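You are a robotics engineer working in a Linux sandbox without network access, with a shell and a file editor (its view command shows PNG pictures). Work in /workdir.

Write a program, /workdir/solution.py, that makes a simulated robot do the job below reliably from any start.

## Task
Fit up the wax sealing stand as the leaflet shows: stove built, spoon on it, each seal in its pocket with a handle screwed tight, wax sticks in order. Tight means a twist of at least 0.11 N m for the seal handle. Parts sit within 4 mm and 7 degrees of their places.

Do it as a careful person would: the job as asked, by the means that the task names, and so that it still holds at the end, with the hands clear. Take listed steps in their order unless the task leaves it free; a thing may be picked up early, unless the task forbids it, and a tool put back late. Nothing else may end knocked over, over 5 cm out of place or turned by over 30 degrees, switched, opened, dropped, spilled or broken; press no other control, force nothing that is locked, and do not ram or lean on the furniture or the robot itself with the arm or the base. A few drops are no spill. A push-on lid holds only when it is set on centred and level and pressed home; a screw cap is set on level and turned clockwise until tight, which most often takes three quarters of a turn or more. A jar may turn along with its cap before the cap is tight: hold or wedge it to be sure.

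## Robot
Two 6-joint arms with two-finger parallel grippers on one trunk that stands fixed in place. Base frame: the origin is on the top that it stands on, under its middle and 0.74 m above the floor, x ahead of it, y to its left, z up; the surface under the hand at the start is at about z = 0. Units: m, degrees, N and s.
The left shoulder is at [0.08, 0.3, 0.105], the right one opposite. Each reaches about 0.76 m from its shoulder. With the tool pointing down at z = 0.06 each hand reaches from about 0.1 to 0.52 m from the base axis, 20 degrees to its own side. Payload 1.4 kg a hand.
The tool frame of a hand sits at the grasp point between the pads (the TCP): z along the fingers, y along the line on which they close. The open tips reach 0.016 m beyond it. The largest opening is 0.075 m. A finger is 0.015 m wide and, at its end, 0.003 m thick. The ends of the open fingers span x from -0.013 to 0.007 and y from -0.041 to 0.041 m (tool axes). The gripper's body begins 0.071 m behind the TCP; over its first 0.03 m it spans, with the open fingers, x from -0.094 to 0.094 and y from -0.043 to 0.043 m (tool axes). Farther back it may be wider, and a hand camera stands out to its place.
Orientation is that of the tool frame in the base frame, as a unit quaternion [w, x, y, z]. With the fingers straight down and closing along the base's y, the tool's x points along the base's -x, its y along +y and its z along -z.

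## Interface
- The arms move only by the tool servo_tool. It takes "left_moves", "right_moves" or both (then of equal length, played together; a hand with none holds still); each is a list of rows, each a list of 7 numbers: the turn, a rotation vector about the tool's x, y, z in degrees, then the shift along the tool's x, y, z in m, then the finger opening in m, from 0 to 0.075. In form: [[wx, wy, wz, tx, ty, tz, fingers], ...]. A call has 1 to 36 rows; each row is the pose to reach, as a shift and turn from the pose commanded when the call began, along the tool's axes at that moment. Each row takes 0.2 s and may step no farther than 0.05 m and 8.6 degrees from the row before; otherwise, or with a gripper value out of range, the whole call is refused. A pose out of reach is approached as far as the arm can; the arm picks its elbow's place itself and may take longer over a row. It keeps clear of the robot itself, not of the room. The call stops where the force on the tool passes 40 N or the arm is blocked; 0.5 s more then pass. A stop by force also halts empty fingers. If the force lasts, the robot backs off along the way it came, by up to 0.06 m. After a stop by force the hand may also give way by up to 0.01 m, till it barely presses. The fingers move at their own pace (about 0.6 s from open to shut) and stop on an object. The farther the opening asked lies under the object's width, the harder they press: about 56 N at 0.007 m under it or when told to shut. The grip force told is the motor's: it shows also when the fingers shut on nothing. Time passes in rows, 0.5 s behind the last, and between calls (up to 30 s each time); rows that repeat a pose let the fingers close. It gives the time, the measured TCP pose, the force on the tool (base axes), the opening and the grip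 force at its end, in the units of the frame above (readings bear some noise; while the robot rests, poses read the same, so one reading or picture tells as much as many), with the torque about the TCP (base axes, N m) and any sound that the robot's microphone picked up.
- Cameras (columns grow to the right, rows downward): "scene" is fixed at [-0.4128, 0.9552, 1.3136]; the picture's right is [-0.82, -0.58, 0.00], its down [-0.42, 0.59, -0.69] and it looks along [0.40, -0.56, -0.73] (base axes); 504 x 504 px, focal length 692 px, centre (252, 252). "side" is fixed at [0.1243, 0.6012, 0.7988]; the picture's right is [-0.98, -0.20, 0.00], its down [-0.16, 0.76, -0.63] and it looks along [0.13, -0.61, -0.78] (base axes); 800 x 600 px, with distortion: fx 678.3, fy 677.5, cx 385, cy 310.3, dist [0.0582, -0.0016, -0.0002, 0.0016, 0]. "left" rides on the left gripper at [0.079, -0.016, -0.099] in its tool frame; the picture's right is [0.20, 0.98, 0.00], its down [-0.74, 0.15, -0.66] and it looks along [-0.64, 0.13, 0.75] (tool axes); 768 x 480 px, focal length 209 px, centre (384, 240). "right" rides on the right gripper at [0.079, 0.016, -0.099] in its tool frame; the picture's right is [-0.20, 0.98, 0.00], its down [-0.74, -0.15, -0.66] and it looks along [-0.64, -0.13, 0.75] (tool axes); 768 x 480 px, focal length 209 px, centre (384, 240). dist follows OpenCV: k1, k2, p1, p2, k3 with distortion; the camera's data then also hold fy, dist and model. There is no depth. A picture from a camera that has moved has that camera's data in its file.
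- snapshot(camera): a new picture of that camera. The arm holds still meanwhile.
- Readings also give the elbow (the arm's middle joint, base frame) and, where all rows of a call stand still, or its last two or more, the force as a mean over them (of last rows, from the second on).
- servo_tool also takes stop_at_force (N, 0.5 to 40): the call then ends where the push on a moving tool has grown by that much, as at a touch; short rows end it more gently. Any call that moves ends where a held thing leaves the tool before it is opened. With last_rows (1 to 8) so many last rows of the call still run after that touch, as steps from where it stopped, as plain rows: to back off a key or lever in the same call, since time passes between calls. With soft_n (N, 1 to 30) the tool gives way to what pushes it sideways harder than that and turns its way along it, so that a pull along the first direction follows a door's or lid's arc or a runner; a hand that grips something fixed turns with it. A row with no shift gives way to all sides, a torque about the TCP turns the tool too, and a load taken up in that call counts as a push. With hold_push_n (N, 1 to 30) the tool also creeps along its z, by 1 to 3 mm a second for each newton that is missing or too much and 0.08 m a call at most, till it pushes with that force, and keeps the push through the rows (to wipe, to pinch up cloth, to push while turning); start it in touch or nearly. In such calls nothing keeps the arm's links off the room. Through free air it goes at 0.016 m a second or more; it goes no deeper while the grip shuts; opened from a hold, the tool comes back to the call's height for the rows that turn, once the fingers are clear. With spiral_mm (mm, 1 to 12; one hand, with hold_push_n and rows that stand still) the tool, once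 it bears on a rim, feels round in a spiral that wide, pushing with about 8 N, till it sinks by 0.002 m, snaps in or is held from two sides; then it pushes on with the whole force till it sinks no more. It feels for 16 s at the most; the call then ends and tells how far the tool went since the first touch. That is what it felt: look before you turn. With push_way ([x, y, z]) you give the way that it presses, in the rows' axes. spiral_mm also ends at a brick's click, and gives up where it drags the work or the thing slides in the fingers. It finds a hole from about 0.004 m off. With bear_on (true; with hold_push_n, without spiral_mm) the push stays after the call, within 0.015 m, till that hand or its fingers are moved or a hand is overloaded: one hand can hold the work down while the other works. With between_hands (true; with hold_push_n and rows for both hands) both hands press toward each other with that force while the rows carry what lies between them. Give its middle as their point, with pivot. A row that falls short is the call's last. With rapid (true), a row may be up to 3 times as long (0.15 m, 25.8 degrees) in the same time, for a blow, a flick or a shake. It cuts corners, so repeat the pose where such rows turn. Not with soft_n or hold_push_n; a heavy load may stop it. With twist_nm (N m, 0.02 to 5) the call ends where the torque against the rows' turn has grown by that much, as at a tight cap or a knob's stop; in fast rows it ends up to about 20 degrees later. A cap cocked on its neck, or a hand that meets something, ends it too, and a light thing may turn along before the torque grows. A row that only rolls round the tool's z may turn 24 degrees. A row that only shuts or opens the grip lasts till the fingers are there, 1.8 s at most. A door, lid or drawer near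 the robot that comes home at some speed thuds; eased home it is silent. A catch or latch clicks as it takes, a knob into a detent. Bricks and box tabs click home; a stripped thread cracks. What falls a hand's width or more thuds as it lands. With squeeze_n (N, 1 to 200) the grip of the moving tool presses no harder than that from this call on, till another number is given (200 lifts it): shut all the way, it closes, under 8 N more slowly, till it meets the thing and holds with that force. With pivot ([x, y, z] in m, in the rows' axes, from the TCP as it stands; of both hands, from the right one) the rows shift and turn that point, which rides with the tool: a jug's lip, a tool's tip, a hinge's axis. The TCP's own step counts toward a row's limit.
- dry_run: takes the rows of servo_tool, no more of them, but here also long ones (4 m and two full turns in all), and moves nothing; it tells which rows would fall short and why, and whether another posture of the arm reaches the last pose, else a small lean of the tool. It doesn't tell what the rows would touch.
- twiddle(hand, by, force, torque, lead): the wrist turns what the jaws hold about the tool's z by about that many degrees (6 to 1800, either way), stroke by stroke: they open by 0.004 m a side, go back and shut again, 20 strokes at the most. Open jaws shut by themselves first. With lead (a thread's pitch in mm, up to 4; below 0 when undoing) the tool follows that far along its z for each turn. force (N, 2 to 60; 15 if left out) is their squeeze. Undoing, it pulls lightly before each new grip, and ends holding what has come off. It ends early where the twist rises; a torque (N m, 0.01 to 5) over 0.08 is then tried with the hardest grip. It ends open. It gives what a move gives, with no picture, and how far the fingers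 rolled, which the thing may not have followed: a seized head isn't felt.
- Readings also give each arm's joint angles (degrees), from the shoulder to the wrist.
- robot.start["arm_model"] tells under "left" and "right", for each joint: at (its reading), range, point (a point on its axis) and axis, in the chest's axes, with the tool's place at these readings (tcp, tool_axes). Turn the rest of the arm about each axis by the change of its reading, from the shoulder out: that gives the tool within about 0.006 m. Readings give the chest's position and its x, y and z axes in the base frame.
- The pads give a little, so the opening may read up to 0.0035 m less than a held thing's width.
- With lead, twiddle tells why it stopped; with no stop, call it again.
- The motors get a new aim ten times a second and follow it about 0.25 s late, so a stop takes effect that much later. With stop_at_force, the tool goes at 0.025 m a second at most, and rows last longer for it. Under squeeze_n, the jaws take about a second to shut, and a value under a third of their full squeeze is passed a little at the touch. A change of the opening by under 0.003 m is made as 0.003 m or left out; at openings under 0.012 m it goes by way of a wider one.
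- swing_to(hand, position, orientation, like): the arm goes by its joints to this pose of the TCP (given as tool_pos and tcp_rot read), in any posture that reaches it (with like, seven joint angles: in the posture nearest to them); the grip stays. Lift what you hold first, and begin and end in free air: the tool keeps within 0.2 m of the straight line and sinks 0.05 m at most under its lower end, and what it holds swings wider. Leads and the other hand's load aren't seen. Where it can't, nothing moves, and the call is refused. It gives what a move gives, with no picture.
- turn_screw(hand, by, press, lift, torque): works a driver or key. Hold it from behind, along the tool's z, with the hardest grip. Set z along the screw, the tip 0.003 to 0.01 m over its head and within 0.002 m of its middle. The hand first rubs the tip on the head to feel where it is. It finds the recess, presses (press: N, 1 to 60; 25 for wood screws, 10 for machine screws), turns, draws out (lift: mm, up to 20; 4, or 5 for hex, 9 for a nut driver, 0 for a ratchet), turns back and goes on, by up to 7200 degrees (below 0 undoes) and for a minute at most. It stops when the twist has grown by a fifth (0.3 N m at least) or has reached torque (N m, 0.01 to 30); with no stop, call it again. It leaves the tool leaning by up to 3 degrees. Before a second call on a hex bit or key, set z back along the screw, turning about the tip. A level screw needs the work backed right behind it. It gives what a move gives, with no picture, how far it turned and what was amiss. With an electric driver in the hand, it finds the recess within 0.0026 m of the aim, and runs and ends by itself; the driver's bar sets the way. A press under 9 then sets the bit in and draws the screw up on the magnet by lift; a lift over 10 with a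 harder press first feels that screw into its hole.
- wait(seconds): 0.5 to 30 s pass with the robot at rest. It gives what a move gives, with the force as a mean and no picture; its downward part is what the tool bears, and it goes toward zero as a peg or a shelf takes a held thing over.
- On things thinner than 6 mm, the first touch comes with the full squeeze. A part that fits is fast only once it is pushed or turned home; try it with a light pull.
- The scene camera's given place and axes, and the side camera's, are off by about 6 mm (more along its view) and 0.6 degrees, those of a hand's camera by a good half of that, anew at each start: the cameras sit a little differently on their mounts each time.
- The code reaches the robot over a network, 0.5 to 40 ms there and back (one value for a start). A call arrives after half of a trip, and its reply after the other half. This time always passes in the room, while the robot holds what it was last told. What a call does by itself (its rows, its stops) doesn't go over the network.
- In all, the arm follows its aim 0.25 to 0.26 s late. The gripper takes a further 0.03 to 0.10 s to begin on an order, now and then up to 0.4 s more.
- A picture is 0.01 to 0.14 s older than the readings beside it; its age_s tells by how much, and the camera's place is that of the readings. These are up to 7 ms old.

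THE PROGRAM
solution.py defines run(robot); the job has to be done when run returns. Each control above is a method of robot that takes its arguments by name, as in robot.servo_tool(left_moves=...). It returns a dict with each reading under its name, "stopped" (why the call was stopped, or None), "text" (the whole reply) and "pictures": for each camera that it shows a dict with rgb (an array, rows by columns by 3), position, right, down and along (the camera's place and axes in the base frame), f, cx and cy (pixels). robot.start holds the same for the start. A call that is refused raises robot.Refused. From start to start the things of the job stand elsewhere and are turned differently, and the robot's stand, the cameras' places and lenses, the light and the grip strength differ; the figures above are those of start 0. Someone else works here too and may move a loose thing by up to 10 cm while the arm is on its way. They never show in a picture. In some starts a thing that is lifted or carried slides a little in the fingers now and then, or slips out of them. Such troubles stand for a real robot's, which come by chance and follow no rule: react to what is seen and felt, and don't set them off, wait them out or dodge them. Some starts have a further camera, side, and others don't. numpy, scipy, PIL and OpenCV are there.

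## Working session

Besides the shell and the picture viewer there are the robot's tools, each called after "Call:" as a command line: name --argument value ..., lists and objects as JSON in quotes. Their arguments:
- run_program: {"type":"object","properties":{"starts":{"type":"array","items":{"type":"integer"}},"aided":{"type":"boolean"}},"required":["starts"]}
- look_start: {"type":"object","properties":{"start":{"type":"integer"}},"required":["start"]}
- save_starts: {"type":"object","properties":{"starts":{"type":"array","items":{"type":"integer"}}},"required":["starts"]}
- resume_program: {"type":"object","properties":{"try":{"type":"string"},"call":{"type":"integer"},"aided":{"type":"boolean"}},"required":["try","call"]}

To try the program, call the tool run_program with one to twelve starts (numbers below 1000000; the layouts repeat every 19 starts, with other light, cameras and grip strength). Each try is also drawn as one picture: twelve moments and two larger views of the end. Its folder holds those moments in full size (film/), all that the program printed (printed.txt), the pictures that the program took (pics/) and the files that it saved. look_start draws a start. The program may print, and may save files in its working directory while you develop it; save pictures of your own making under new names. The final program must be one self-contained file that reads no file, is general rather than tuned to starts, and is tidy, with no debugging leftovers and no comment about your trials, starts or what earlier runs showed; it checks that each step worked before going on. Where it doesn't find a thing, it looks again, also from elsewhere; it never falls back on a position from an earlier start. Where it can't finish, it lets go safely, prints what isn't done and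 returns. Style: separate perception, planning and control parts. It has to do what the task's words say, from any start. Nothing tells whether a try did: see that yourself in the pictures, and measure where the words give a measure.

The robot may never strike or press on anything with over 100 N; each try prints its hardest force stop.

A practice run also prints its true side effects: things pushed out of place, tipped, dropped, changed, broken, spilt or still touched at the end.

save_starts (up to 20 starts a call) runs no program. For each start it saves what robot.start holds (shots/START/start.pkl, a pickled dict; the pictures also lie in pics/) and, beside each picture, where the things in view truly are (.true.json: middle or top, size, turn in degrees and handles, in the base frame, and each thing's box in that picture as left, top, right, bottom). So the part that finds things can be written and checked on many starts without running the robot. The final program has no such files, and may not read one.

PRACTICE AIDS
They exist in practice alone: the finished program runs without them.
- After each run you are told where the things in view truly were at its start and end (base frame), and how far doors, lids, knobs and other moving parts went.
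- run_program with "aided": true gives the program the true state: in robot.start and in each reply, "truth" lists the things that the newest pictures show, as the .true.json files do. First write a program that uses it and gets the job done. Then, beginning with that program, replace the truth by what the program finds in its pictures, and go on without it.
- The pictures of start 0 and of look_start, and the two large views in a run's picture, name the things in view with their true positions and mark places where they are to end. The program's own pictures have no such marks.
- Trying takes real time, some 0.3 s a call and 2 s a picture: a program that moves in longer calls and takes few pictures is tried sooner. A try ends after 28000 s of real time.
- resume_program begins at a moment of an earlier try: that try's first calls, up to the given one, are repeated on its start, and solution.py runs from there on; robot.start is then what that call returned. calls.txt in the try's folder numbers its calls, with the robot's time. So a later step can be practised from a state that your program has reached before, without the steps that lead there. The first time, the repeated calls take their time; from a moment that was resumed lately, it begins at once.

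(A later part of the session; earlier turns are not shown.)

```bash
cd /workdir; cat src/37_find.py src/40_kin.py
```

```text
class Finder:
    """Finds parts in located pictures: their colours suggest poses, and their edges settle them."""

    # A point that is seen against a backdrop of some tint lies before it only above this height.
    TOPS = np.array([{'walnut': STAND_TOP, 'beech': RACK_TOP, 'hidden': np.inf}.get(name, -np.inf) for name in TINT])

    LIKENESS = np.array([[1 if a == b else 0.4 if {a, b} in AKIN else -0.3 for a in TINT] for b in TINT])

    def __init__(self, scene, pictures, without=()):
        self.scene, self.pictures, self.draws = scene, pictures, np.random.default_rng(len(pictures))
        self.grounds = [self.empty_ground(picture) for picture in pictures]
        self.claim(scene.loose(without))

    def empty_ground(self, picture):
        """The tint that each pixel would have with no parts about."""
        ground = np.full(picture.hand.shape, TINT['white'], np.uint8)
        ground[picture.patch(at_height(BOARD, BOARD_TOP))] = TINT['board']
        ground[picture.patch(at_height(BOARD_LABEL, BOARD_TOP))] = TINT['white']
        ground[picture.silhouette([(FITTINGS_SHAPE, np.eye(4))]) > 0] = TINT['beech']
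        ground[picture.silhouette([(STAND_SHAPE, self.scene.stand)]) > 0] = TINT['walnut']
        hidden = cv2.morphologyEx(ground, cv2.MORPH_GRADIENT, np.ones((3, 3))) | 1 - picture.free
        hidden |= picture.silhouette([(ROBOT_SHAPE, self.scene.robot), self.scene.leaflet])
        hidden[[0, -1]], hidden[:, [0, -1]] = 1, 1
        near = picture.patch(at_height(ring(0.3) + picture.pose[:2, 3], 0)) & picture.patch(at_height(TABLE, 0))
        ground[(hidden > 0) | ~near] = TINT['hidden']
        return ground

    def claim(self, bodies):
        for picture, ground in zip(self.pictures, self.grounds):
            ground[cv2.dilate(picture.silhouette(bodies), np.ones((3, 3))) > 0] = TINT['hidden']

    def votes(self, kind, poses):
        """For each pose and spot, the sum of the pictures' votes for it, and the number of pictures that see it."""
        points, tints = carry(poses, kind.spots[:, :3]), kind.spots[:, 3].astype(int)
        total, count = np.zeros((2, *points.shape[:2]))
        for picture, ground in zip(self.pictures, self.grounds):
            near = np.linalg.norm(poses[:, :2, 3] - picture.pose[:2, 3], axis=1) < 0.33
            pixels = np.clip(picture.project(points[near]).round(), 0, picture.size - 1).astype(int)
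            seen, rim, behind = (image[pixels[..., 1], pixels[..., 0]] for image in (*picture.tints, ground))
            shown = points[near, :, 2] > self.TOPS[behind]
            votes = np.where(seen == behind, -1.0 * (seen != tints), self.LIKENESS[seen, tints])
            total[near] += shown * np.where(tints == TINT['rim'], 2.0 * rim - 1, votes)
            count[near] += shown
        return total, count

    def colour(self, kind, poses):
        """How well the colours bear out poses, from -1 to 1."""
        total, count = self.votes(kind, poses)
        return (total / (count + 0.6)).sum(1) / np.maximum((count > 0).sum(1), 0.7 * len(kind.spots))

    def suggest(self, kind, rest):
        """Poses at rest that put one of the kind's spots on a pixel of its tint."""
        poses = [np.zeros((0, 4, 4))]
        for (picture, ground), tint in itertools.product(zip(self.pictures, self.grounds), np.unique(kind.spots[:, 3])):
            marked = (picture.tints[0] == tint) & (ground != tint) & (ground != TINT['hidden'])
            _, patches, sizes, _ = cv2.connectedComponentsWithStats(marked.astype(np.uint8))
            pixels = np.argwhere(patches)
            if len(pixels):
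                chances = 1 / (sizes[patches[patches > 0], cv2.CC_STAT_AREA] + 400)
                pixels = self.draws.choice(pixels, min(len(pixels), 8000 // len(self.pictures)), p=chances / chances.sum())
                yaws, tilts = self.draws.uniform(0, 2 * np.pi, len(pixels)), self.draws.normal(size=(len(pixels), 3)) ** 3
                drawn = frame(rotation=rot(tilts.clip(-4, 4) * rad([6, 6, 0])) @ spin(Z, yaws)) @ rest
                spot = carry(drawn, self.draws.choice(kind.spots[kind.spots[:, 3] == tint, None, :3], len(pixels)))[:, 0]
                level = np.where(ground[tuple(pixels.T)] == TINT['walnut'], STAND_TOP, BOARD_TOP)
                place = picture.on_level(pixels[:, ::-1], (level + spot[:, 2])[:, None])
                poses.append(self.scene.dropped(kind, shifted(drawn, place - spot)))
        return np.concatenate(poses)

    def polish(self, kind, poses):
        """Shake poses, keeping for each what the colours like best."""
        for size in (1, 0.7, 0.35) if len(poses) else ():
            steps = size * self.draws.normal(size=(60, len(poses), 6)) * np.r_[0.004, 0.004, 0, rad([9, 9, 12])]
            steps[0], steps[:30, :, 3:5] = 0, 0
            middles = carry(poses, kind.middle)
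            tries = frame(middles + steps[..., :3], rot(steps[..., 3:])) @ frame(-middles) @ poses
            tries = self.scene.dropped(kind, tries.reshape(-1, 4, 4))
            scores = (self.colour(kind, tries) - 0.15 * kind.lean(tries)).reshape(steps.shape[:2])
            poses = tries.reshape(-1, len(poses), 4, 4)[scores.argmax(0), np.arange(len(poses))]
        return poses

    def best(self, kind, poses, count, least):
        """The poses that the colours like best, no two of them alike."""
        scores, chosen = self.colour(kind, poses), []
        middles = carry(poses, kind.middle)
        while len(chosen) < count and scores.max(initial=-1) > least:
            chosen.append(scores.argmax())
            scores[np.linalg.norm(middles - middles[chosen[-1]], axis=1) < 0.012] = -1
        return poses[chosen]

    def sighting(self, kind, pose):
        """Settle a rough pose by the edges; returns how sure that is (0 if it is no such part), and the pose."""
        pictures = sorted(self.pictures, key=lambda picture: -picture.sharpness(carry(pose, kind.spots[:, :3])))[:4]
        fit = self.scene.fit(kind, pose, pictures, tries=12)
        colour = self.colour(kind, fit.pose[None])[0]
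        log('     ', kind.name, (carry(fit.pose, kind.middle) * 1e3).round(), fit.pose[2, :3], fit.count, '%.2f %.2f' % (fit.support, colour))
        return fit.support * np.sqrt(colour) if fit.support > 0.33 and colour > 0.25 else 0, fit.pose

    def candidates(self, kind):
        """Rough poses, each with a handicap for being unusual: in the kind's rack, then at rest anywhere."""
        stored = self.best(kind, kind.stores, 3, 0)
        yield from ((0, pose) for pose in [*stored, *self.polish(kind, stored)])
        for k, rest in enumerate(kind.rests):
            poses = self.suggest(kind, rest)
            for count in (40, 10):
                poses = self.polish(kind, self.best(kind, poses, count, -0.3))
            yield from ((0.04 * (k + bool(kind.rack)), pose) for pose in self.best(kind, poses, 4, 0.15))

    def likeliest(self, kind):
        """The surest sighting of a part of a kind."""
        best = (0, None)
        for handicap, pose in self.candidates(kind):
            sure, pose = self.sighting(kind, pose)
            best = max(best, (sure - handicap, pose), key=lambda sighting: sighting[0])
            if best[0] > (0.38 if kind.rack else 0.48):
                break
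        return best

    def find(self, parts):
        """Give poses to those of some lost parts that the pictures show. Parts that look alike vie for a sighting."""
        for _, group in itertools.groupby(parts, lambda part: part.kind.name.split()[-1]):
            group, sightings = list(group), {}
            while group:
                sightings = {kind: sightings.get(kind) or self.likeliest(kind) for kind in dict.fromkeys(part.kind for part in group)}
                kind, (sure, pose) = max(sightings.items(), key=lambda item: item[1][0])
                if sure <= 0:
                    break
                part = next(part for part in group if part.kind is kind)
                part.pose = pose
                group.remove(part)
                self.claim([(kind.shape, pose)])
                sightings = {kind: (sure, other) for kind, (sure, other) in sightings.items()
                             if sure <= 0 or np.linalg.norm((other - pose)[:3, 3]) > 0.03}


# ======================================================================================================== planning

class Kinematics:
    """One arm's joints as the robot reads them. Joint vectors hold the six moving joints, in radians."""

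    MOVING = [0, 1, 3, 4, 5, 6]
    UPRIGHT = rad([0, 0, 90, 90, 90, 0])

    def __init__(self, model, chest):
        self.limits = rad(model['range'])[self.MOVING].T
        self.rest = rad(model['at'])[self.MOVING]
        self.points = np.array(model['point'])[self.MOVING] + chest
        self.axes = unit(np.array(model['axis'])[self.MOVING])
        self.tool = frame(np.add(model['tcp'], chest), Rotation.from_matrix(np.transpose(model['tool_axes'])).as_matrix())
        tool, points, axes = self.forward(self.UPRIGHT)
        self.base, self.shoulder = points[0, :2], np.array([points[1, 0] - points[0, 0], points[1, 2]])
        self.signs = np.round([axes[0, 2], axes[4, 0], axes[5, 2]])
        forearm = points[3] - points[2]
        self.upper, self.fore = np.linalg.norm(points[2] - points[1]), np.linalg.norm(forearm)
        self.bend = np.arctan2(forearm[2], forearm[0])
        self.limits[0, 2] = max(self.limits[0, 2], self.bend + rad(10))
        self.neck = points[3, 2] - points[4, 2]
        self.wrist = carry(inv(tool), [points[5, 0], points[5, 1], points[4, 2]])
        outward = np.sign(self.base[1]) * rad(15)
        self.parked = self.inverse(tool_pose(np.r_[self.base, 0.2] + 0.23 * spin(Z, outward) @ X, outward, rad(25)))[0]
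        tool, points, _ = self.forward(self.parked)
        other = np.vstack([points[1:4], tool[:3, 3]]) * [1, -1, 1]
        self.posts = [(0 * Z, 0.06 * Z, 0.055), (0 * Z, Z, 0.04), *zip(other, other[1:], (0.05, 0.05, 0.08))]
        self.refused = np.zeros((0, 6))

    def forward(self, joints):
        """The tool's pose, and a point on and the direction of each joint's axis."""
        moved, points, axes = np.eye(4), [], []
        for point, axis, angle in zip(self.points, self.axes, (joints - self.rest).T):
            moved = moved @ frame(point, spin(axis, angle)) @ frame(-point)
            points.append(carry(moved, point))
            axes.append(moved[..., :3, :3] @ axis)
        return moved @ self.tool, np.array(points), np.array(axes)

    def inverse(self, poses):
        """Joint vectors for tool poses (NaN beyond reach), and the frames of the wrist's middle link."""
        wrist = poses[..., :3, :3] @ self.wrist + poses[..., :3, 3]
        azimuth = heading(wrist[..., :2] - self.base)
        local = spin(Z, -azimuth) @ poses[..., :3, :3]
        pitch = np.arctan2(local[..., 0, 2], -local[..., 2, 2])
        lean = np.arcsin(np.clip(local[..., 1, 2], -1, 1))
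        roll = heading((spin(X, -lean) @ spin(Y, pitch) @ local)[..., :, 0] * -1)
        out = np.linalg.norm(wrist[..., :2] - self.base, axis=-1) - self.neck * np.sin(pitch) - self.shoulder[0]
        up = wrist[..., 2] + self.neck * np.cos(pitch) - self.shoulder[1]
        shoulder, elbow = self.folded(out, up)
        joints = np.stack([self.signs[0] * azimuth, shoulder, elbow, np.pi - pitch - shoulder - elbow,
                           np.pi / 2 + self.signs[1] * lean, self.signs[2] * roll], -1)
        return joints, frame(wrist, spin(Z, azimuth) @ spin(Y, -pitch))

    def folded(self, out, up):
        """The shoulder and elbow angles that bring the forearm's end so far out and up from the shoulder."""
        with np.errstate(invalid='ignore'):
            elbow = np.arccos((out ** 2 + up ** 2 - self.upper ** 2 - self.fore ** 2) / (2 * self.upper * self.fore))
        shoulder = np.arctan2(out, up) - np.arctan2(self.fore * np.sin(elbow), self.upper + self.fore * np.cos(elbow))
        return shoulder, elbow + self.bend

    def lifted(self, joints, rise, pull):
        """The posture with the wrist higher and nearer, and with the hand pitched alike as far as it can be."""
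        angles = np.array([joints[1], joints[1] + joints[2] - self.bend])
        out, up = np.array([np.sin(angles), np.cos(angles)]) @ [self.upper, self.fore] + [-pull, rise]
        longest = max(0.97 * (self.upper + self.fore), np.hypot(out + pull, up - rise))
        shoulder, elbow = self.folded(min(out, np.sqrt(longest ** 2 - up ** 2)), up)
        wrist = min(joints[1:4].sum() - shoulder - elbow, max(joints[3], self.limits[1, 3] - rad(4)))
        return np.r_[joints[0], shoulder, elbow, wrist, joints[4:]]

    def room(self, joints):
        """How far the joint nearest to a limit is from it; negative out of reach."""
        return np.nan_to_num(np.minimum(joints - self.limits[0], self.limits[1] - joints).min(-1), nan=-1.0)

    def elbow_room(self, joints):
        """How far the arm keeps off its own base and upper arm, the mast and the other, parked arm."""
        tools, points, _ = self.forward(joints)
        hand, radii = carry(tools, HAND_BALLS[:, :3]), HAND_BALLS[:, 3]
        own = [(np.r_[self.base, 0], np.r_[self.base, 0.07], 0.062), (points[1, ..., None, :], points[2, ..., None, :], 0.042)]
        rooms = [(off_line(hand, start, end) - radius - radii).min(-1) for start, end, radius in own + self.posts]
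        forearm = np.linspace(points[2], points[3], 5)
        return np.min(rooms + [off_line(forearm, start, end).min(0) - radius - 0.035 for start, end, radius in self.posts], 0)

    def crowding(self, joints):
        """The cost of coming near the robot's own body, or near postures that the robot has refused."""
        distances = np.linalg.norm((joints[..., None, :] - self.refused) / rad([8, 8, 4, 8, 8, 20]), axis=-1)
        return 1.5 * np.clip(1 - self.elbow_room(joints) / 0.025, 0, None) ** 2 + 5 * np.exp(-distances ** 2).sum(-1)

    def strain(self, joints):
        """How awkward a posture is: near its limits, crowded, stretched out, or with the wrist bent."""
        near = np.clip(1 - np.minimum(joints - self.limits[0], self.limits[1] - joints) / rad(20), 0, 1)
        pitch = np.pi - joints[..., 1:4].sum(-1)
        return (np.sum(near ** 2, -1) + 0.5 * np.cos(joints[..., 2] / 2) ** 2 + 0.5 * (pitch - rad(15)) ** 2
                + 0.5 * (joints[..., 4] - np.pi / 2) ** 2 + 0.05 * joints[..., 5] ** 2 + self.crowding(joints))

    def loads(self, joints):
        """The torques that the arm's own weight puts on its joints."""
        _, shoulder, elbow, wrist, lean, _ = np.moveaxis(joints, -1, 0)
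        hand = 1.4 * np.sin(shoulder + elbow + wrist)
        forearm = hand + 19 * self.fore * np.sin(shoulder + elbow - self.bend)
        upper = forearm + 31 * self.upper * np.sin(shoulder)
        return np.stack([0 * hand, upper, forearm, hand, 0.4 * np.cos(lean), 0 * hand], -1)


class Calibration:
    """A Kalman filter on how the tool's true pose in the cell follows from an arm's joint readings."""

    BASE, OFFSETS, TOOL, SAG, LOCAL = (slice(i, i + 6) for i in range(0, 30, 6))
    SPREAD = np.r_[0.08, 0.1, 0.005, rad([0.5, 1, 0.5]), rad([1, 1, 1, 1.5, 2, 3]), [0.0015] * 3, rad([0.5] * 3),
                   rad([0, 0.05, 0.1, 0.3, 0.8, 0]), [0.0007] * 3, rad([0.17] * 3)]
    PLAY = rad([0.17, 0.03, 0.03, 0.06, 0.12, 0.11])
    SIGHT = np.diag(np.r_[[0.0002] * 3, rad([0.05] * 3)] ** 2)

    def __init__(self, kinematics, stand):
        self.kinematics = kinematics
        self.state, self.covariance = np.zeros(30), np.diag(self.SPREAD ** 2)
        self.state[:2], self.state[self.SAG][3] = kinematics.base - stand, rad(0.5)

    def ends(self, state):
        """The frames before the first joint and behind the last."""
        base = nudged(np.eye(4), state[self.BASE]) @ frame(np.r_[-self.kinematics.base, 0])
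        return base, nudged(np.eye(4), state[self.TOOL])

    def predict(self, joints, slack, state=None):
        state = self.state if state is None else state
        joints = joints + state[self.OFFSETS] + state[self.SAG] * self.kinematics.loads(joints) - self.PLAY * slack
        base, tool = self.ends(state)
        return nudged(base @ self.kinematics.forward(joints)[0] @ tool, state[self.LOCAL])

    def joints_for(self, poses):
        """The readings at which the tool has these poses, play aside, and the wrist link's frames."""
        base, tool = self.ends(self.state)
        local = self.state[self.LOCAL]
        poses = frame(poses[..., :3, 3] - local[:3], rot(-local[3:]) @ poses[..., :3, :3])
        joints, links = self.kinematics.inverse(inv(base) @ poses @ inv(tool))
        joints = joints - self.state[self.OFFSETS]
        return joints - self.state[self.SAG] * self.kinematics.loads(joints), base @ links

    def travel(self, change):
        """What holds only near the last picture fades as the joints move."""
        fade = np.ones(30)
        fade[self.LOCAL] = np.exp(-np.linalg.norm(change) / rad(40) - 0.05)
        self.state = self.state * fade
        self.covariance = self.covariance * np.outer(fade, fade) + np.diag((1 - fade ** 2) * self.SPREAD ** 2)

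    def expect(self, joints, slack, mount):
        """The camera's expected pose, how it depends on the state, and its covariance."""
        camera = self.predict(joints, slack) @ mount
        slopes = np.array([gap(self.predict(joints, slack, self.state + step) @ mount, camera)
                           for step in 1e-5 * np.eye(30)]).T / 1e-5
        return camera, slopes, slopes @ self.covariance @ slopes.T + self.SIGHT

    def learn(self, slopes, covariance, step, information):
        """Take in a picture that moved the camera's expected pose by step, given this information on it."""
        gain = self.covariance @ slopes.T @ np.linalg.inv(covariance)
        left = np.linalg.inv(np.linalg.inv(covariance) + information)
        self.state = self.state + gain @ step
        self.covariance = self.covariance - gain @ (covariance - left) @ gain.T
```

```bash
cd /workdir; cat src/45_plan.py src/60_arm.py
```

```text
class Relief:
    """The height of everything over the table, widened by a series of margins."""

    CORNER, SIZE = np.array([-0.6, -0.7]), np.array([1000, 1400])  # a pixel is a millimetre
    MARGINS = np.array([0, 1, 2, 3, 4, 6, 9, 13, 20])

    def __init__(self, bodies):
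        pieces = [carry(pose, solid.rings[k:k + 2].reshape(-1, 3)) for shape, pose in bodies
                  for solid in shape.solids for k in range(len(solid.rings) - 1)]
        heights = np.zeros(self.SIZE, np.float32)
        for piece in sorted(pieces, key=lambda piece: piece[:, 2].max()):
            hull = cv2.convexHull((16000 * (piece[:, :2] - self.CORNER)[:, ::-1]).astype(np.int32))
            cv2.fillConvexPoly(heights, hull, float(piece[:, 2].max()), shift=4)
        layers = []
        for margin in range(self.MARGINS[-1] + 1):
            if margin in self.MARGINS:
                layers.append(heights)
            heights = cv2.dilate(heights, cv2.getStructuringElement((cv2.MORPH_CROSS, cv2.MORPH_RECT)[margin % 2], (3, 3)))
        self.layers = np.stack(layers, -1)

    def clearance(self, points, drop=0.0):
        """How far each set of points, lowered by drop, is sideways from whatever is higher; negative inside things."""
        index = np.clip((1000 * (points[..., :2] - self.CORNER)).round().astype(int), 0, self.SIZE - 1)
        free = self.layers[index[..., 0], index[..., 1]] <= points[..., 2:] - drop
        return 1e-3 * np.r_[-1, self.MARGINS][free.all(-2).sum(-1)]

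    def tightness(self, tools, links, openings, drop=0.0, wanted=0.0):
        """How hemmed in the hand is: 0 with room to spare, 1 in touch."""
        fingers = np.concatenate([on_finger(FINGER, side, 0) + side * np.multiply.outer(openings, Y / 2)[..., None, :]
                                  for side in (-1, 1)], -2)
        fingers = carry(tools, fingers)
        tips = np.tile(FINGER[:, 2] > -0.005, 2)
        groups = [(fingers[:, tips], -0.0005, 0.006), (fingers[:, ~tips], 0.0, 0.009),
                  (carry(tools, HAND), 0.006, 0.02), (carry(links, WRIST), 0.01, 0.02)]
        return np.max([1 - self.clearance(points, low + drop) / max(room, wanted) for points, low, room in groups], 0).clip(0)


def backed(tools, distance):
    """Tool poses drawn back upward, in the plane of the pads."""
    closing = tools[..., :3, 1]
    return shifted(tools, distance * unit(Z - closing * closing[..., 2:]))


def rate(arm, tools, openings, relief, drop=0.0):
    """The cost of each tool pose for an arm; infinite where it is out of reach or too tight."""
    shape, tools = tools.shape[:-2], tools.reshape(-1, 4, 4)
    openings = np.broadcast_to(openings, shape).ravel()
    joints, links = arm.calibration.joints_for(tools)
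    costs = np.full(len(tools), np.inf)
    for chunk in np.array_split(np.flatnonzero(arm.kinematics.room(joints) > rad(3)), len(tools) // 500 + 1):
        tightness = relief.tightness(tools[chunk], links[chunk], openings[chunk], drop)
        strain = arm.kinematics.strain(joints[chunk])
        costs[chunk] = np.where((tightness < 0.7) & (strain < 4), 4 * tightness ** 2 + strain, np.inf)
    return costs.reshape(shape)


def joint_steps(start, end):
    count = int(np.abs((end - start) / rad([4, 4, 4, 6, 6, 7])).max()) + 1
    return np.linspace(start, end, count + 1)[1:]


def plan_route(arm, goal, opening, relief):
    """A path of joint vectors to a goal: up, across and down, high enough to pass over everything."""
    kinematics = arm.kinematics

    def cost(start, end, crossing):
        joints = np.linspace(start, end, 2 * len(joint_steps(start, end)) + 1)
        if kinematics.room(joints).min() < min(0, kinematics.room(arm.joints)):
            return np.inf
        tools = arm.calibration.predict(joints, 0)
        links, total = arm.calibration.joints_for(tools)[1], 0.015 * len(joints) + 0.3 * kinematics.crowding(joints).sum()
        corners = carry(tools @ arm.load.pose, arm.load.part.kind.shape.corners) if arm.load else carry(tools, [0.016 * Z])
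        for drop, wanted, weight in [(0.0, 0.006, 20), (0.02, 0.02, 2)][:1 + crossing]:
            tightness = relief.tightness(tools, links, opening, drop, wanted)
            total += weight * np.sum(np.maximum(tightness, 1 - relief.clearance(corners, drop) / wanted) ** 4)
        far = np.linalg.norm(tools[0, :2, 3] - tools[-1, :2, 3]) > 0.03
        return total + crossing * far * 100 * np.clip(STAND_TOP + 0.01 - corners[..., 2].min(-1), 0, None).sum()

    lifts = [(0, 0)] + [(rise, pull * rise) for rise in (0.025, 0.05, 0.09, 0.14) for pull in (0, 0.6)]
    ups, downs = ([(cost(end, top, False), top) for top in (kinematics.lifted(end, *lift) for lift in lifts)
                   if np.isfinite(top).all()] for end in (arm.joints, goal))
    best, path = np.inf, None
    for (rising, up), (sinking, down) in sorted(itertools.product(ups, downs), key=lambda pair: pair[0][0] + pair[1][0]):
        total = rising + sinking + cost(up, down, True) if rising + sinking < best else np.inf
        if total < best:
            best, path = total, np.vstack([joint_steps(arm.joints, up), joint_steps(up, down), joint_steps(down, goal)])
    if path is None:
        raise Refusal('there is no free way for the arm')
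    if best > 8: log('   route cost %.1f' % best)
    return path


HOVER, FINGER_ROOM = 0.03, 0.006


@dataclass
class Plan:
    cost: float
    arm: 'Arm'
    grasp: np.ndarray   # the tool's pose in the part
    width: float
    target: np.ndarray  # the part's pose at the end


def rate_grasps(arm, tools, widths, relief):
    """The cost of gripping or letting go at tool poses, with the way in from above."""
    above = arm.calibration.joints_for(backed(tools, HOVER))[0]
    usable = (arm.kinematics.room(above) > rad(2)) & (np.abs(tools[..., 2, 1]) < 0.7)
    costs = np.where(usable, 3 * tools[..., 2, 1] ** 2, np.inf)
    costs[usable] += rate(arm, tools[usable], np.broadcast_to(widths, usable.shape)[usable] + 2 * FINGER_ROOM, relief)
    costs[np.isfinite(costs)] += arm.kinematics.strain(above[np.isfinite(costs)])
    return costs


def plan_move(arms, kind, pose, targets, relief):
    """The best arm, grasp and target to take a part from its pose to one of the targets; None if there is none."""
    plans = []
    for arm in arms:
        taking = rate_grasps(arm, pose @ kind.grasps.tools, kind.grasps.widths, relief) + kind.grasps.costs
        grasps, taking = kind.grasps[np.isfinite(taking)], taking[np.isfinite(taking)]
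        costs = taking + rate_grasps(arm, targets[:, None] @ grasps.tools, grasps.widths, relief)
        if np.isfinite(costs).any():
            target, k = np.unravel_index(costs.argmin(), costs.shape)
            plans.append(Plan(costs.min(), arm, grasps.tools[k], grasps.widths[k], targets[target]))
    return min(plans, key=lambda plan: plan.cost, default=None)


def plan_staging(arms, kind, pose, targets, relief):
    """A move to a free spot on the board from which the part can go to a target; None if there is none."""
    spots = frame([(x, y, BOARD_TOP) for x in np.arange(-0.18, 0.07, 0.04) for y in np.arange(-0.34, 0.35, 0.04)])
    spots = (spots[:, None] @ turns(12) @ kind.rests[0]).reshape(-1, 4, 4)
    corners = carry(spots, kind.shape.corners)
    on_board = ((corners[..., :2] < BOARD[0]) & (corners[..., :2] > BOARD[2])).all((1, 2))
    spots = spots[on_board & (relief.clearance(np.maximum(corners * [1, 1, 0], corners * [1, 1, 0] + 0.012 * Z)) >= 0.02)]
    onward = np.full(len(spots), np.inf)
    for arm in arms:
        setting = rate_grasps(arm, targets[:, None] @ kind.grasps.tools, kind.grasps.widths, relief).min(0)
        upward = (kind.rests[0] @ kind.grasps.tools)[:, 2, 2] < -0.5
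        grasps, setting = kind.grasps[np.isfinite(setting) & upward], setting[np.isfinite(setting) & upward]
        taking = rate_grasps(arm, spots[:, None] @ grasps.tools, grasps.widths, relief)
        onward = np.minimum(onward, (taking + setting + grasps.costs).min(1, initial=np.inf))
    order = np.argsort(onward)[:np.isfinite(onward).sum()]
    for count in (20, 100, 500):
        places = (spots[order[:count], None] @ kind.symmetry).reshape(-1, 4, 4)
        plan = plan_move(arms, kind, pose, places, relief) if len(places) else None
        if plan:
            return plan
    return None


def plan_lead(arm, seat, target, relief):
    """The direction in which the held part is best slid into its seat."""
    leads = carry(frame(rotation=(arm.scene.stand @ seat.pose)[:3, :3]), spin(Z, rad(seat.leads))[:, :, 0])
    tools = np.array([feeling_pose(target, seat, lead, 0, 0, 1) for lead in leads]) @ inv(arm.load.pose)
    costs = rate(arm, np.stack([tools, shifted(tools, 0.012 * Z)]), arm.opening, relief).sum(0)
    return leads[np.argsort(costs)[:max(1, np.isfinite(costs).sum())]]


def feeling_pose(target, seat, lead, ahead, height, lean):
    """The part's pose at the mouth of its seat: ahead along the lead, at a height, and at a share of its tilt."""
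    mouth = target[:3, 3] + (seat.depth + height) * Z + ahead * lead
    return frame(mouth, rot(np.cross(Z, lead) * seat.tilt * lean) @ target[:3, :3])


class Lookouts:
    """The tool poses from which the arms can take pictures, and which of some points each would show."""

    def __init__(self, arms, points, distance, relief):
        grid = itertools.product(rad(np.arange(-90, 91, 15)), np.arange(0.12, 0.45, 0.06), (0.06, 0.1, 0.15),
                                 rad(np.arange(-100, 101, 25)), rad([-15, 0, 15, 30]))
        azimuths, radii, heights, rolls, pitches = np.transpose(list(grid))
        self.points, self.distance, columns = points, distance, []
        for arm in arms:
            places = np.c_[arm.calibration.state[:2] + radii[:, None] * spin(Z, azimuths)[:, :2, 0], heights]
            tools = tool_pose(places, azimuths, pitches) @ frame(rotation=spin(Z, rolls))
            tools = tools[(np.linalg.norm(tools[:, None, :2, 3] - points[:, :2], axis=2) < 0.15).any(1)]
            costs = rate(arm, tools, FULL_OPENING, relief, 0.025)
            tools, costs = tools[np.isfinite(costs)], costs[np.isfinite(costs)]
            columns.append((np.full(len(tools), arm), tools, costs, arm.calibration.joints_for(tools)[0],
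                            carry(tools, arm.mount[:3, 3]), arm.blank.shows(points, distance, tools @ arm.mount)))
        self.arms, self.tools, self.costs, self.joints, self.eyes, self.fresh = (np.concatenate(c) for c in zip(*columns))
        self.counts = np.zeros(len(points))

    def note(self, picture):
        """Count what a picture shows; from about the same side it need not be seen again."""
        shown = np.flatnonzero(picture.shows(self.points, self.distance))
        self.counts[shown] += 1
        apart = angle_between(self.eyes[:, None] - self.points[shown], picture.pose[:3, 3] - self.points[shown])
        self.fresh[:, shown] &= apart > rad(17)

    def next(self, arm, times, least):
        """The arm and pose that show the most of what is not yet seen so many times, for the least effort."""
        gains = self.fresh @ np.clip(times - self.counts, 0, None)
        effort = 1 + self.costs + np.where(self.arms == arm, np.abs(self.joints - arm.joints).max(1), 6)
        if gains.max(initial=0) < least:
            return None
        best = np.argmax(np.where(gains >= least, gains / effort, 0))
        self.fresh[best] = False
        return self.arms[best], self.tools[best]


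def plan_strokes(arms, axis, relief):
    """The arm and the longest clockwise arc of tool poses around a handle that stands at the pose axis."""
    best = (0, None, None)
    grasps = pinches(raised(0.055), 0.026, 0.008, 0.004, (10, 20, 30, 40))
    for arm, grasp in itertools.product(arms, grasps.tools):
        back = heading(arm.calibration.state[:2] - axis[:2, 3]) - heading(axis[:3, 0])
        tools = axis @ turns(48, back)[::-1] @ grasp
        costs = rate(arm, tools, 0.026 + 2 * FINGER_ROOM, relief)
        for first, count in itertools.product(range(48), range(5, 22)):
            arc = np.arange(first, min(first + count, 48))
            merit = len(arc) - 5 * costs[arc].mean()
            if best[1] is None and np.isfinite(merit) or merit > best[0] and best[1]:
                best = (merit, arm, inv(axis) @ tools[arc])
    return best[1:]


# ========================================================================================================= control

@dataclass
class Load:
    part: Part
    pose: np.ndarray  # in the tool


def between(start, end, step, turn):
    """Poses on the straight way from start to end, the end included."""
    change = gap(end, start)
    count = int(max(np.linalg.norm(change[:3]) / step, np.linalg.norm(change[3:]) / turn)) + 1
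    return [nudged(start, change * k / count) for k in range(1, count + 1)]


class Arm:
    """One arm: it moves the tool to true poses in the cell, and calibrates itself with each picture."""

    # The joints are springs toward their aims, with a friction that grows with their load.
    STIFFNESS, FRICTION, LOAD_FRICTION = np.array([80, 80, 80, 10, 10, 10]), [0.35, 0.27, 0.33, 0.05, 0.08, 0.07], 0.165
    DAMPING = np.array([0, 0, 0, 0.8, 0.8, 0.8])  # in rows: how much longer the wrist takes to follow
    LONGEST_ROW, WIDEST_ROW, MOST_ROWS, CALMING_ROWS = 0.048, rad(8.3), 36, 3

    def __init__(self, robot, side, scene):
        self.robot, self.side, self.scene = robot, side, scene
        start = robot.start
        self.kinematics = Kinematics(start['arm_model'][side], start['chest position'])
        self.calibration = Calibration(self.kinematics, STAND_AHEAD)
        self.joints, self.slack = self.kinematics.rest, np.zeros(6)
        self.read(start)
        self.aim, self.bias, self.fingers = self.joints, np.zeros(6), FULL_OPENING
        axes = np.transpose([start['pictures'][side][key] for key in ('right', 'down', 'along')])
        self.mount = frame([0.0789, 0.016 if side == 'right' else -0.016, -0.0991],
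                           rot(rotvec(self.kinematics.tool[:3, :3].T @ axes)))
        self.picture, self.blank, self.load = None, None, None

    # ---- readings

    def read(self, reply):
        turn = Rotation.from_quat(np.roll(reply[self.side + '_tcp_rot'], -1)).as_matrix()
        joints = self.kinematics.inverse(frame(reply[self.side + '_tool_pos'], turn))[0]
        self.calibration.travel(joints - self.joints)
        self.joints = joints
        self.opening, self.force, self.moment = (np.array(reply[f'{self.side}_{key}'])
                                                 for key in ('opening', 'force', 'moment'))

    @property
    def tool(self):
        return self.calibration.predict(self.joints, self.slack)

    @property
    def held(self):
        """The pose of the part in the hand."""
        return self.tool @ self.load.pose

    # ---- pictures

    def snap(self):
        return Picture(self.robot.snapshot(camera=self.side)['pictures'][self.side], self.mount, self.opening)

    def look(self, picture=None):
        """Take a picture, find where it was taken from, and learn from that."""
        picture = picture or self.snap()
        guess, slopes, covariance = self.calibration.expect(self.joints, self.slack, self.mount)
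        bodies = self.scene.loose() + ([(self.load.part.kind.shape, self.held)] if self.load else [])
        found = self.scene.landmarks.locate(picture, guess, covariance, bodies)
        if found:
            self.calibration.learn(slopes, covariance, *found)
        picture.located, picture.pose = bool(found), nudged(guess, found[0]) if found else guess
        self.picture = picture
        return picture

    def find_stand(self):
        """Tie the arm to the cell by a first picture of the stand."""
        picture = self.blank = self.snap()
        self.mount = picture.mount = fit_mount([picture], self.mount)
        guess, slopes, covariance = self.calibration.expect(self.joints, self.slack, self.mount)
        pose, agreement = Landmarks.search(picture, guess, np.sqrt(np.diag(covariance)))
        if agreement < 0.8:
            return False
        information = np.diag(np.r_[[0.005] * 3, rad([1.2] * 3)] ** -2)
        step = np.linalg.solve(np.linalg.inv(covariance) + information, information @ gap(pose, guess))
        self.calibration.learn(slopes, covariance, step, information)
        return self.look(picture).located

    # ---- motion

    def lag(self, joints, torques=0):
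        """How far a moving joint trails its aim."""
        return (self.FRICTION + self.LOAD_FRICTION * np.abs(self.kinematics.loads(joints) - torques)) / self.STIFFNESS

    def path_of(self, tools):
        path = self.calibration.joints_for(tools)[0]
        if self.kinematics.room(path).min() < 0:
            raise Refusal('a pose is out of reach')
        return path

    def aims_for(self, start, path, torques):
        """Aims that lead the joints along a path and exert torques, in spite of friction, play and damping."""
        aims, at = [], start
        path, torques = (np.concatenate([values, [values[-1]] * self.CALMING_ROWS]) for values in (path, torques))
        speeds = np.gradient(np.vstack([start, path]), axis=0)[1:]
        for joints, speed, torque in zip(path, speeds, torques):
            moving = np.abs(joints - at) > rad(0.08)
            self.slack, at = np.where(moving, np.sign(joints - at), self.slack), np.where(moving, joints, at)
            lead = (self.lag(joints, torque) + self.calibration.PLAY) * self.slack + self.DAMPING * speed
            aims.append(at + lead + torque / self.STIFFNESS + self.bias)
        return aims

    def send(self, aims, **options):
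        """Play joint aims as rows; returns the reply of the last call."""
        poses, steps = [self.kinematics.forward(self.aim)[0]], [self.aim]
        for aim in aims:
            count = len(between(poses[-1], self.kinematics.forward(aim)[0], 0.9 * self.LONGEST_ROW, 0.9 * self.WIDEST_ROW))
            for step in np.linspace(steps[-1], aim, count + 1)[1:]:
                steps.append(step)
                poses.append(self.kinematics.forward(step)[0])
        for first in range(0, len(poses) - 1, self.MOST_ROWS):
            rows = inv(poses[first]) @ np.array(poses[first + 1:first + 1 + self.MOST_ROWS])
            rows = np.c_[deg(rotvec(rows[:, :3, :3])), rows[:, :3, 3], np.full(len(rows), self.fingers)]
            moves, postures = {self.side + '_moves': rows.tolist()}, np.array(steps[first + 1:first + 1 + len(rows)])
            self.rehearse(moves, postures)
            reply = self.robot.servo_tool(**moves, **options)
            self.read(reply)
            self.aim = postures[-1]
            if reply['stopped'] or 'out of reach' in reply['text']:
                self.aim = self.joints + self.bias + (0 if reply['stopped'] else self.lag(self.joints) * self.slack)
                raise Trouble(reply['stopped'] or 'the arm fell short of a pose')
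        return reply

    def rehearse(self, moves, postures):
        """Ask the robot beforehand about rows that come near its body or a joint's end."""
        if self.kinematics.elbow_room(postures).min() < 0.04 or self.kinematics.room(postures).min() < rad(2):
            short = re.search(r'fall short: row (\d+)', self.robot.dry_run(**moves)['text'])
            if short:
                self.kinematics.refused = np.vstack([self.kinematics.refused, postures[int(short[1]) - 1]])
                log('  refused', deg(self.kinematics.refused[-1]), self.kinematics.elbow_room(self.kinematics.refused[-1]))
                raise Refusal('the robot would be in its own way')

    def follow(self, path):
        """Move through free air along joint vectors, easing into the last."""
        start = self.joints - self.calibration.PLAY * self.slack
        before = path[-2] if len(path) > 1 else start
        path = np.vstack([path[:-1], before + np.outer([0.7, 1.0], path[-1] - before)])
        reply = self.send(self.aims_for(start, path, 0 * path))
        surplus = self.aim - self.joints - self.lag(self.joints) * self.slack - self.bias
        self.bias = self.bias + np.where(np.abs(self.joints - start) > rad(0.4), 0.6, 0.3) * surplus.clip(-0.02, 0.02)
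        return reply

    def line(self, *poses, step=0.02, turn=rad(5)):
        """Move the tool in straight lines through poses."""
        way = [self.tool]
        for pose in poses:
            way += between(way[-1], pose, step, turn)
        return self.follow(self.path_of(np.array(way[1:])))

    def travel(self, tool):
        """Move to a tool pose over whatever stands in the way."""
        return self.follow(plan_route(self, self.path_of(tool), self.fingers, Relief(self.scene.bodies())))

    def settle(self, goal, tolerance):
        """Bring the tool to the pose that goal() gives, by eye."""
        for _ in range(3):
            self.line(goal())
            self.look()
            if np.linalg.norm(gap(self.tool, goal())[:3]) < tolerance:
                break

    def press(self, stroke, point):
        """Move in touch. The stroke lists tool poses, each with the force to exert at a point of the tool."""
        poses, forces = (np.array(column) for column in zip(*stroke))
        path = self.path_of(poses)
        tools, points, axes = self.kinematics.forward(path)
        torques = np.sum(np.cross(axes, carry(tools, point) - points) * forces, -1).T
        return self.send(self.aims_for(path[0], path[1:], torques[1:]))

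    def grip(self, opening, squeeze=200):
        self.fingers = float(np.clip(opening, 0, FULL_OPENING))
        return self.send([self.aim], squeeze_n=squeeze)
```

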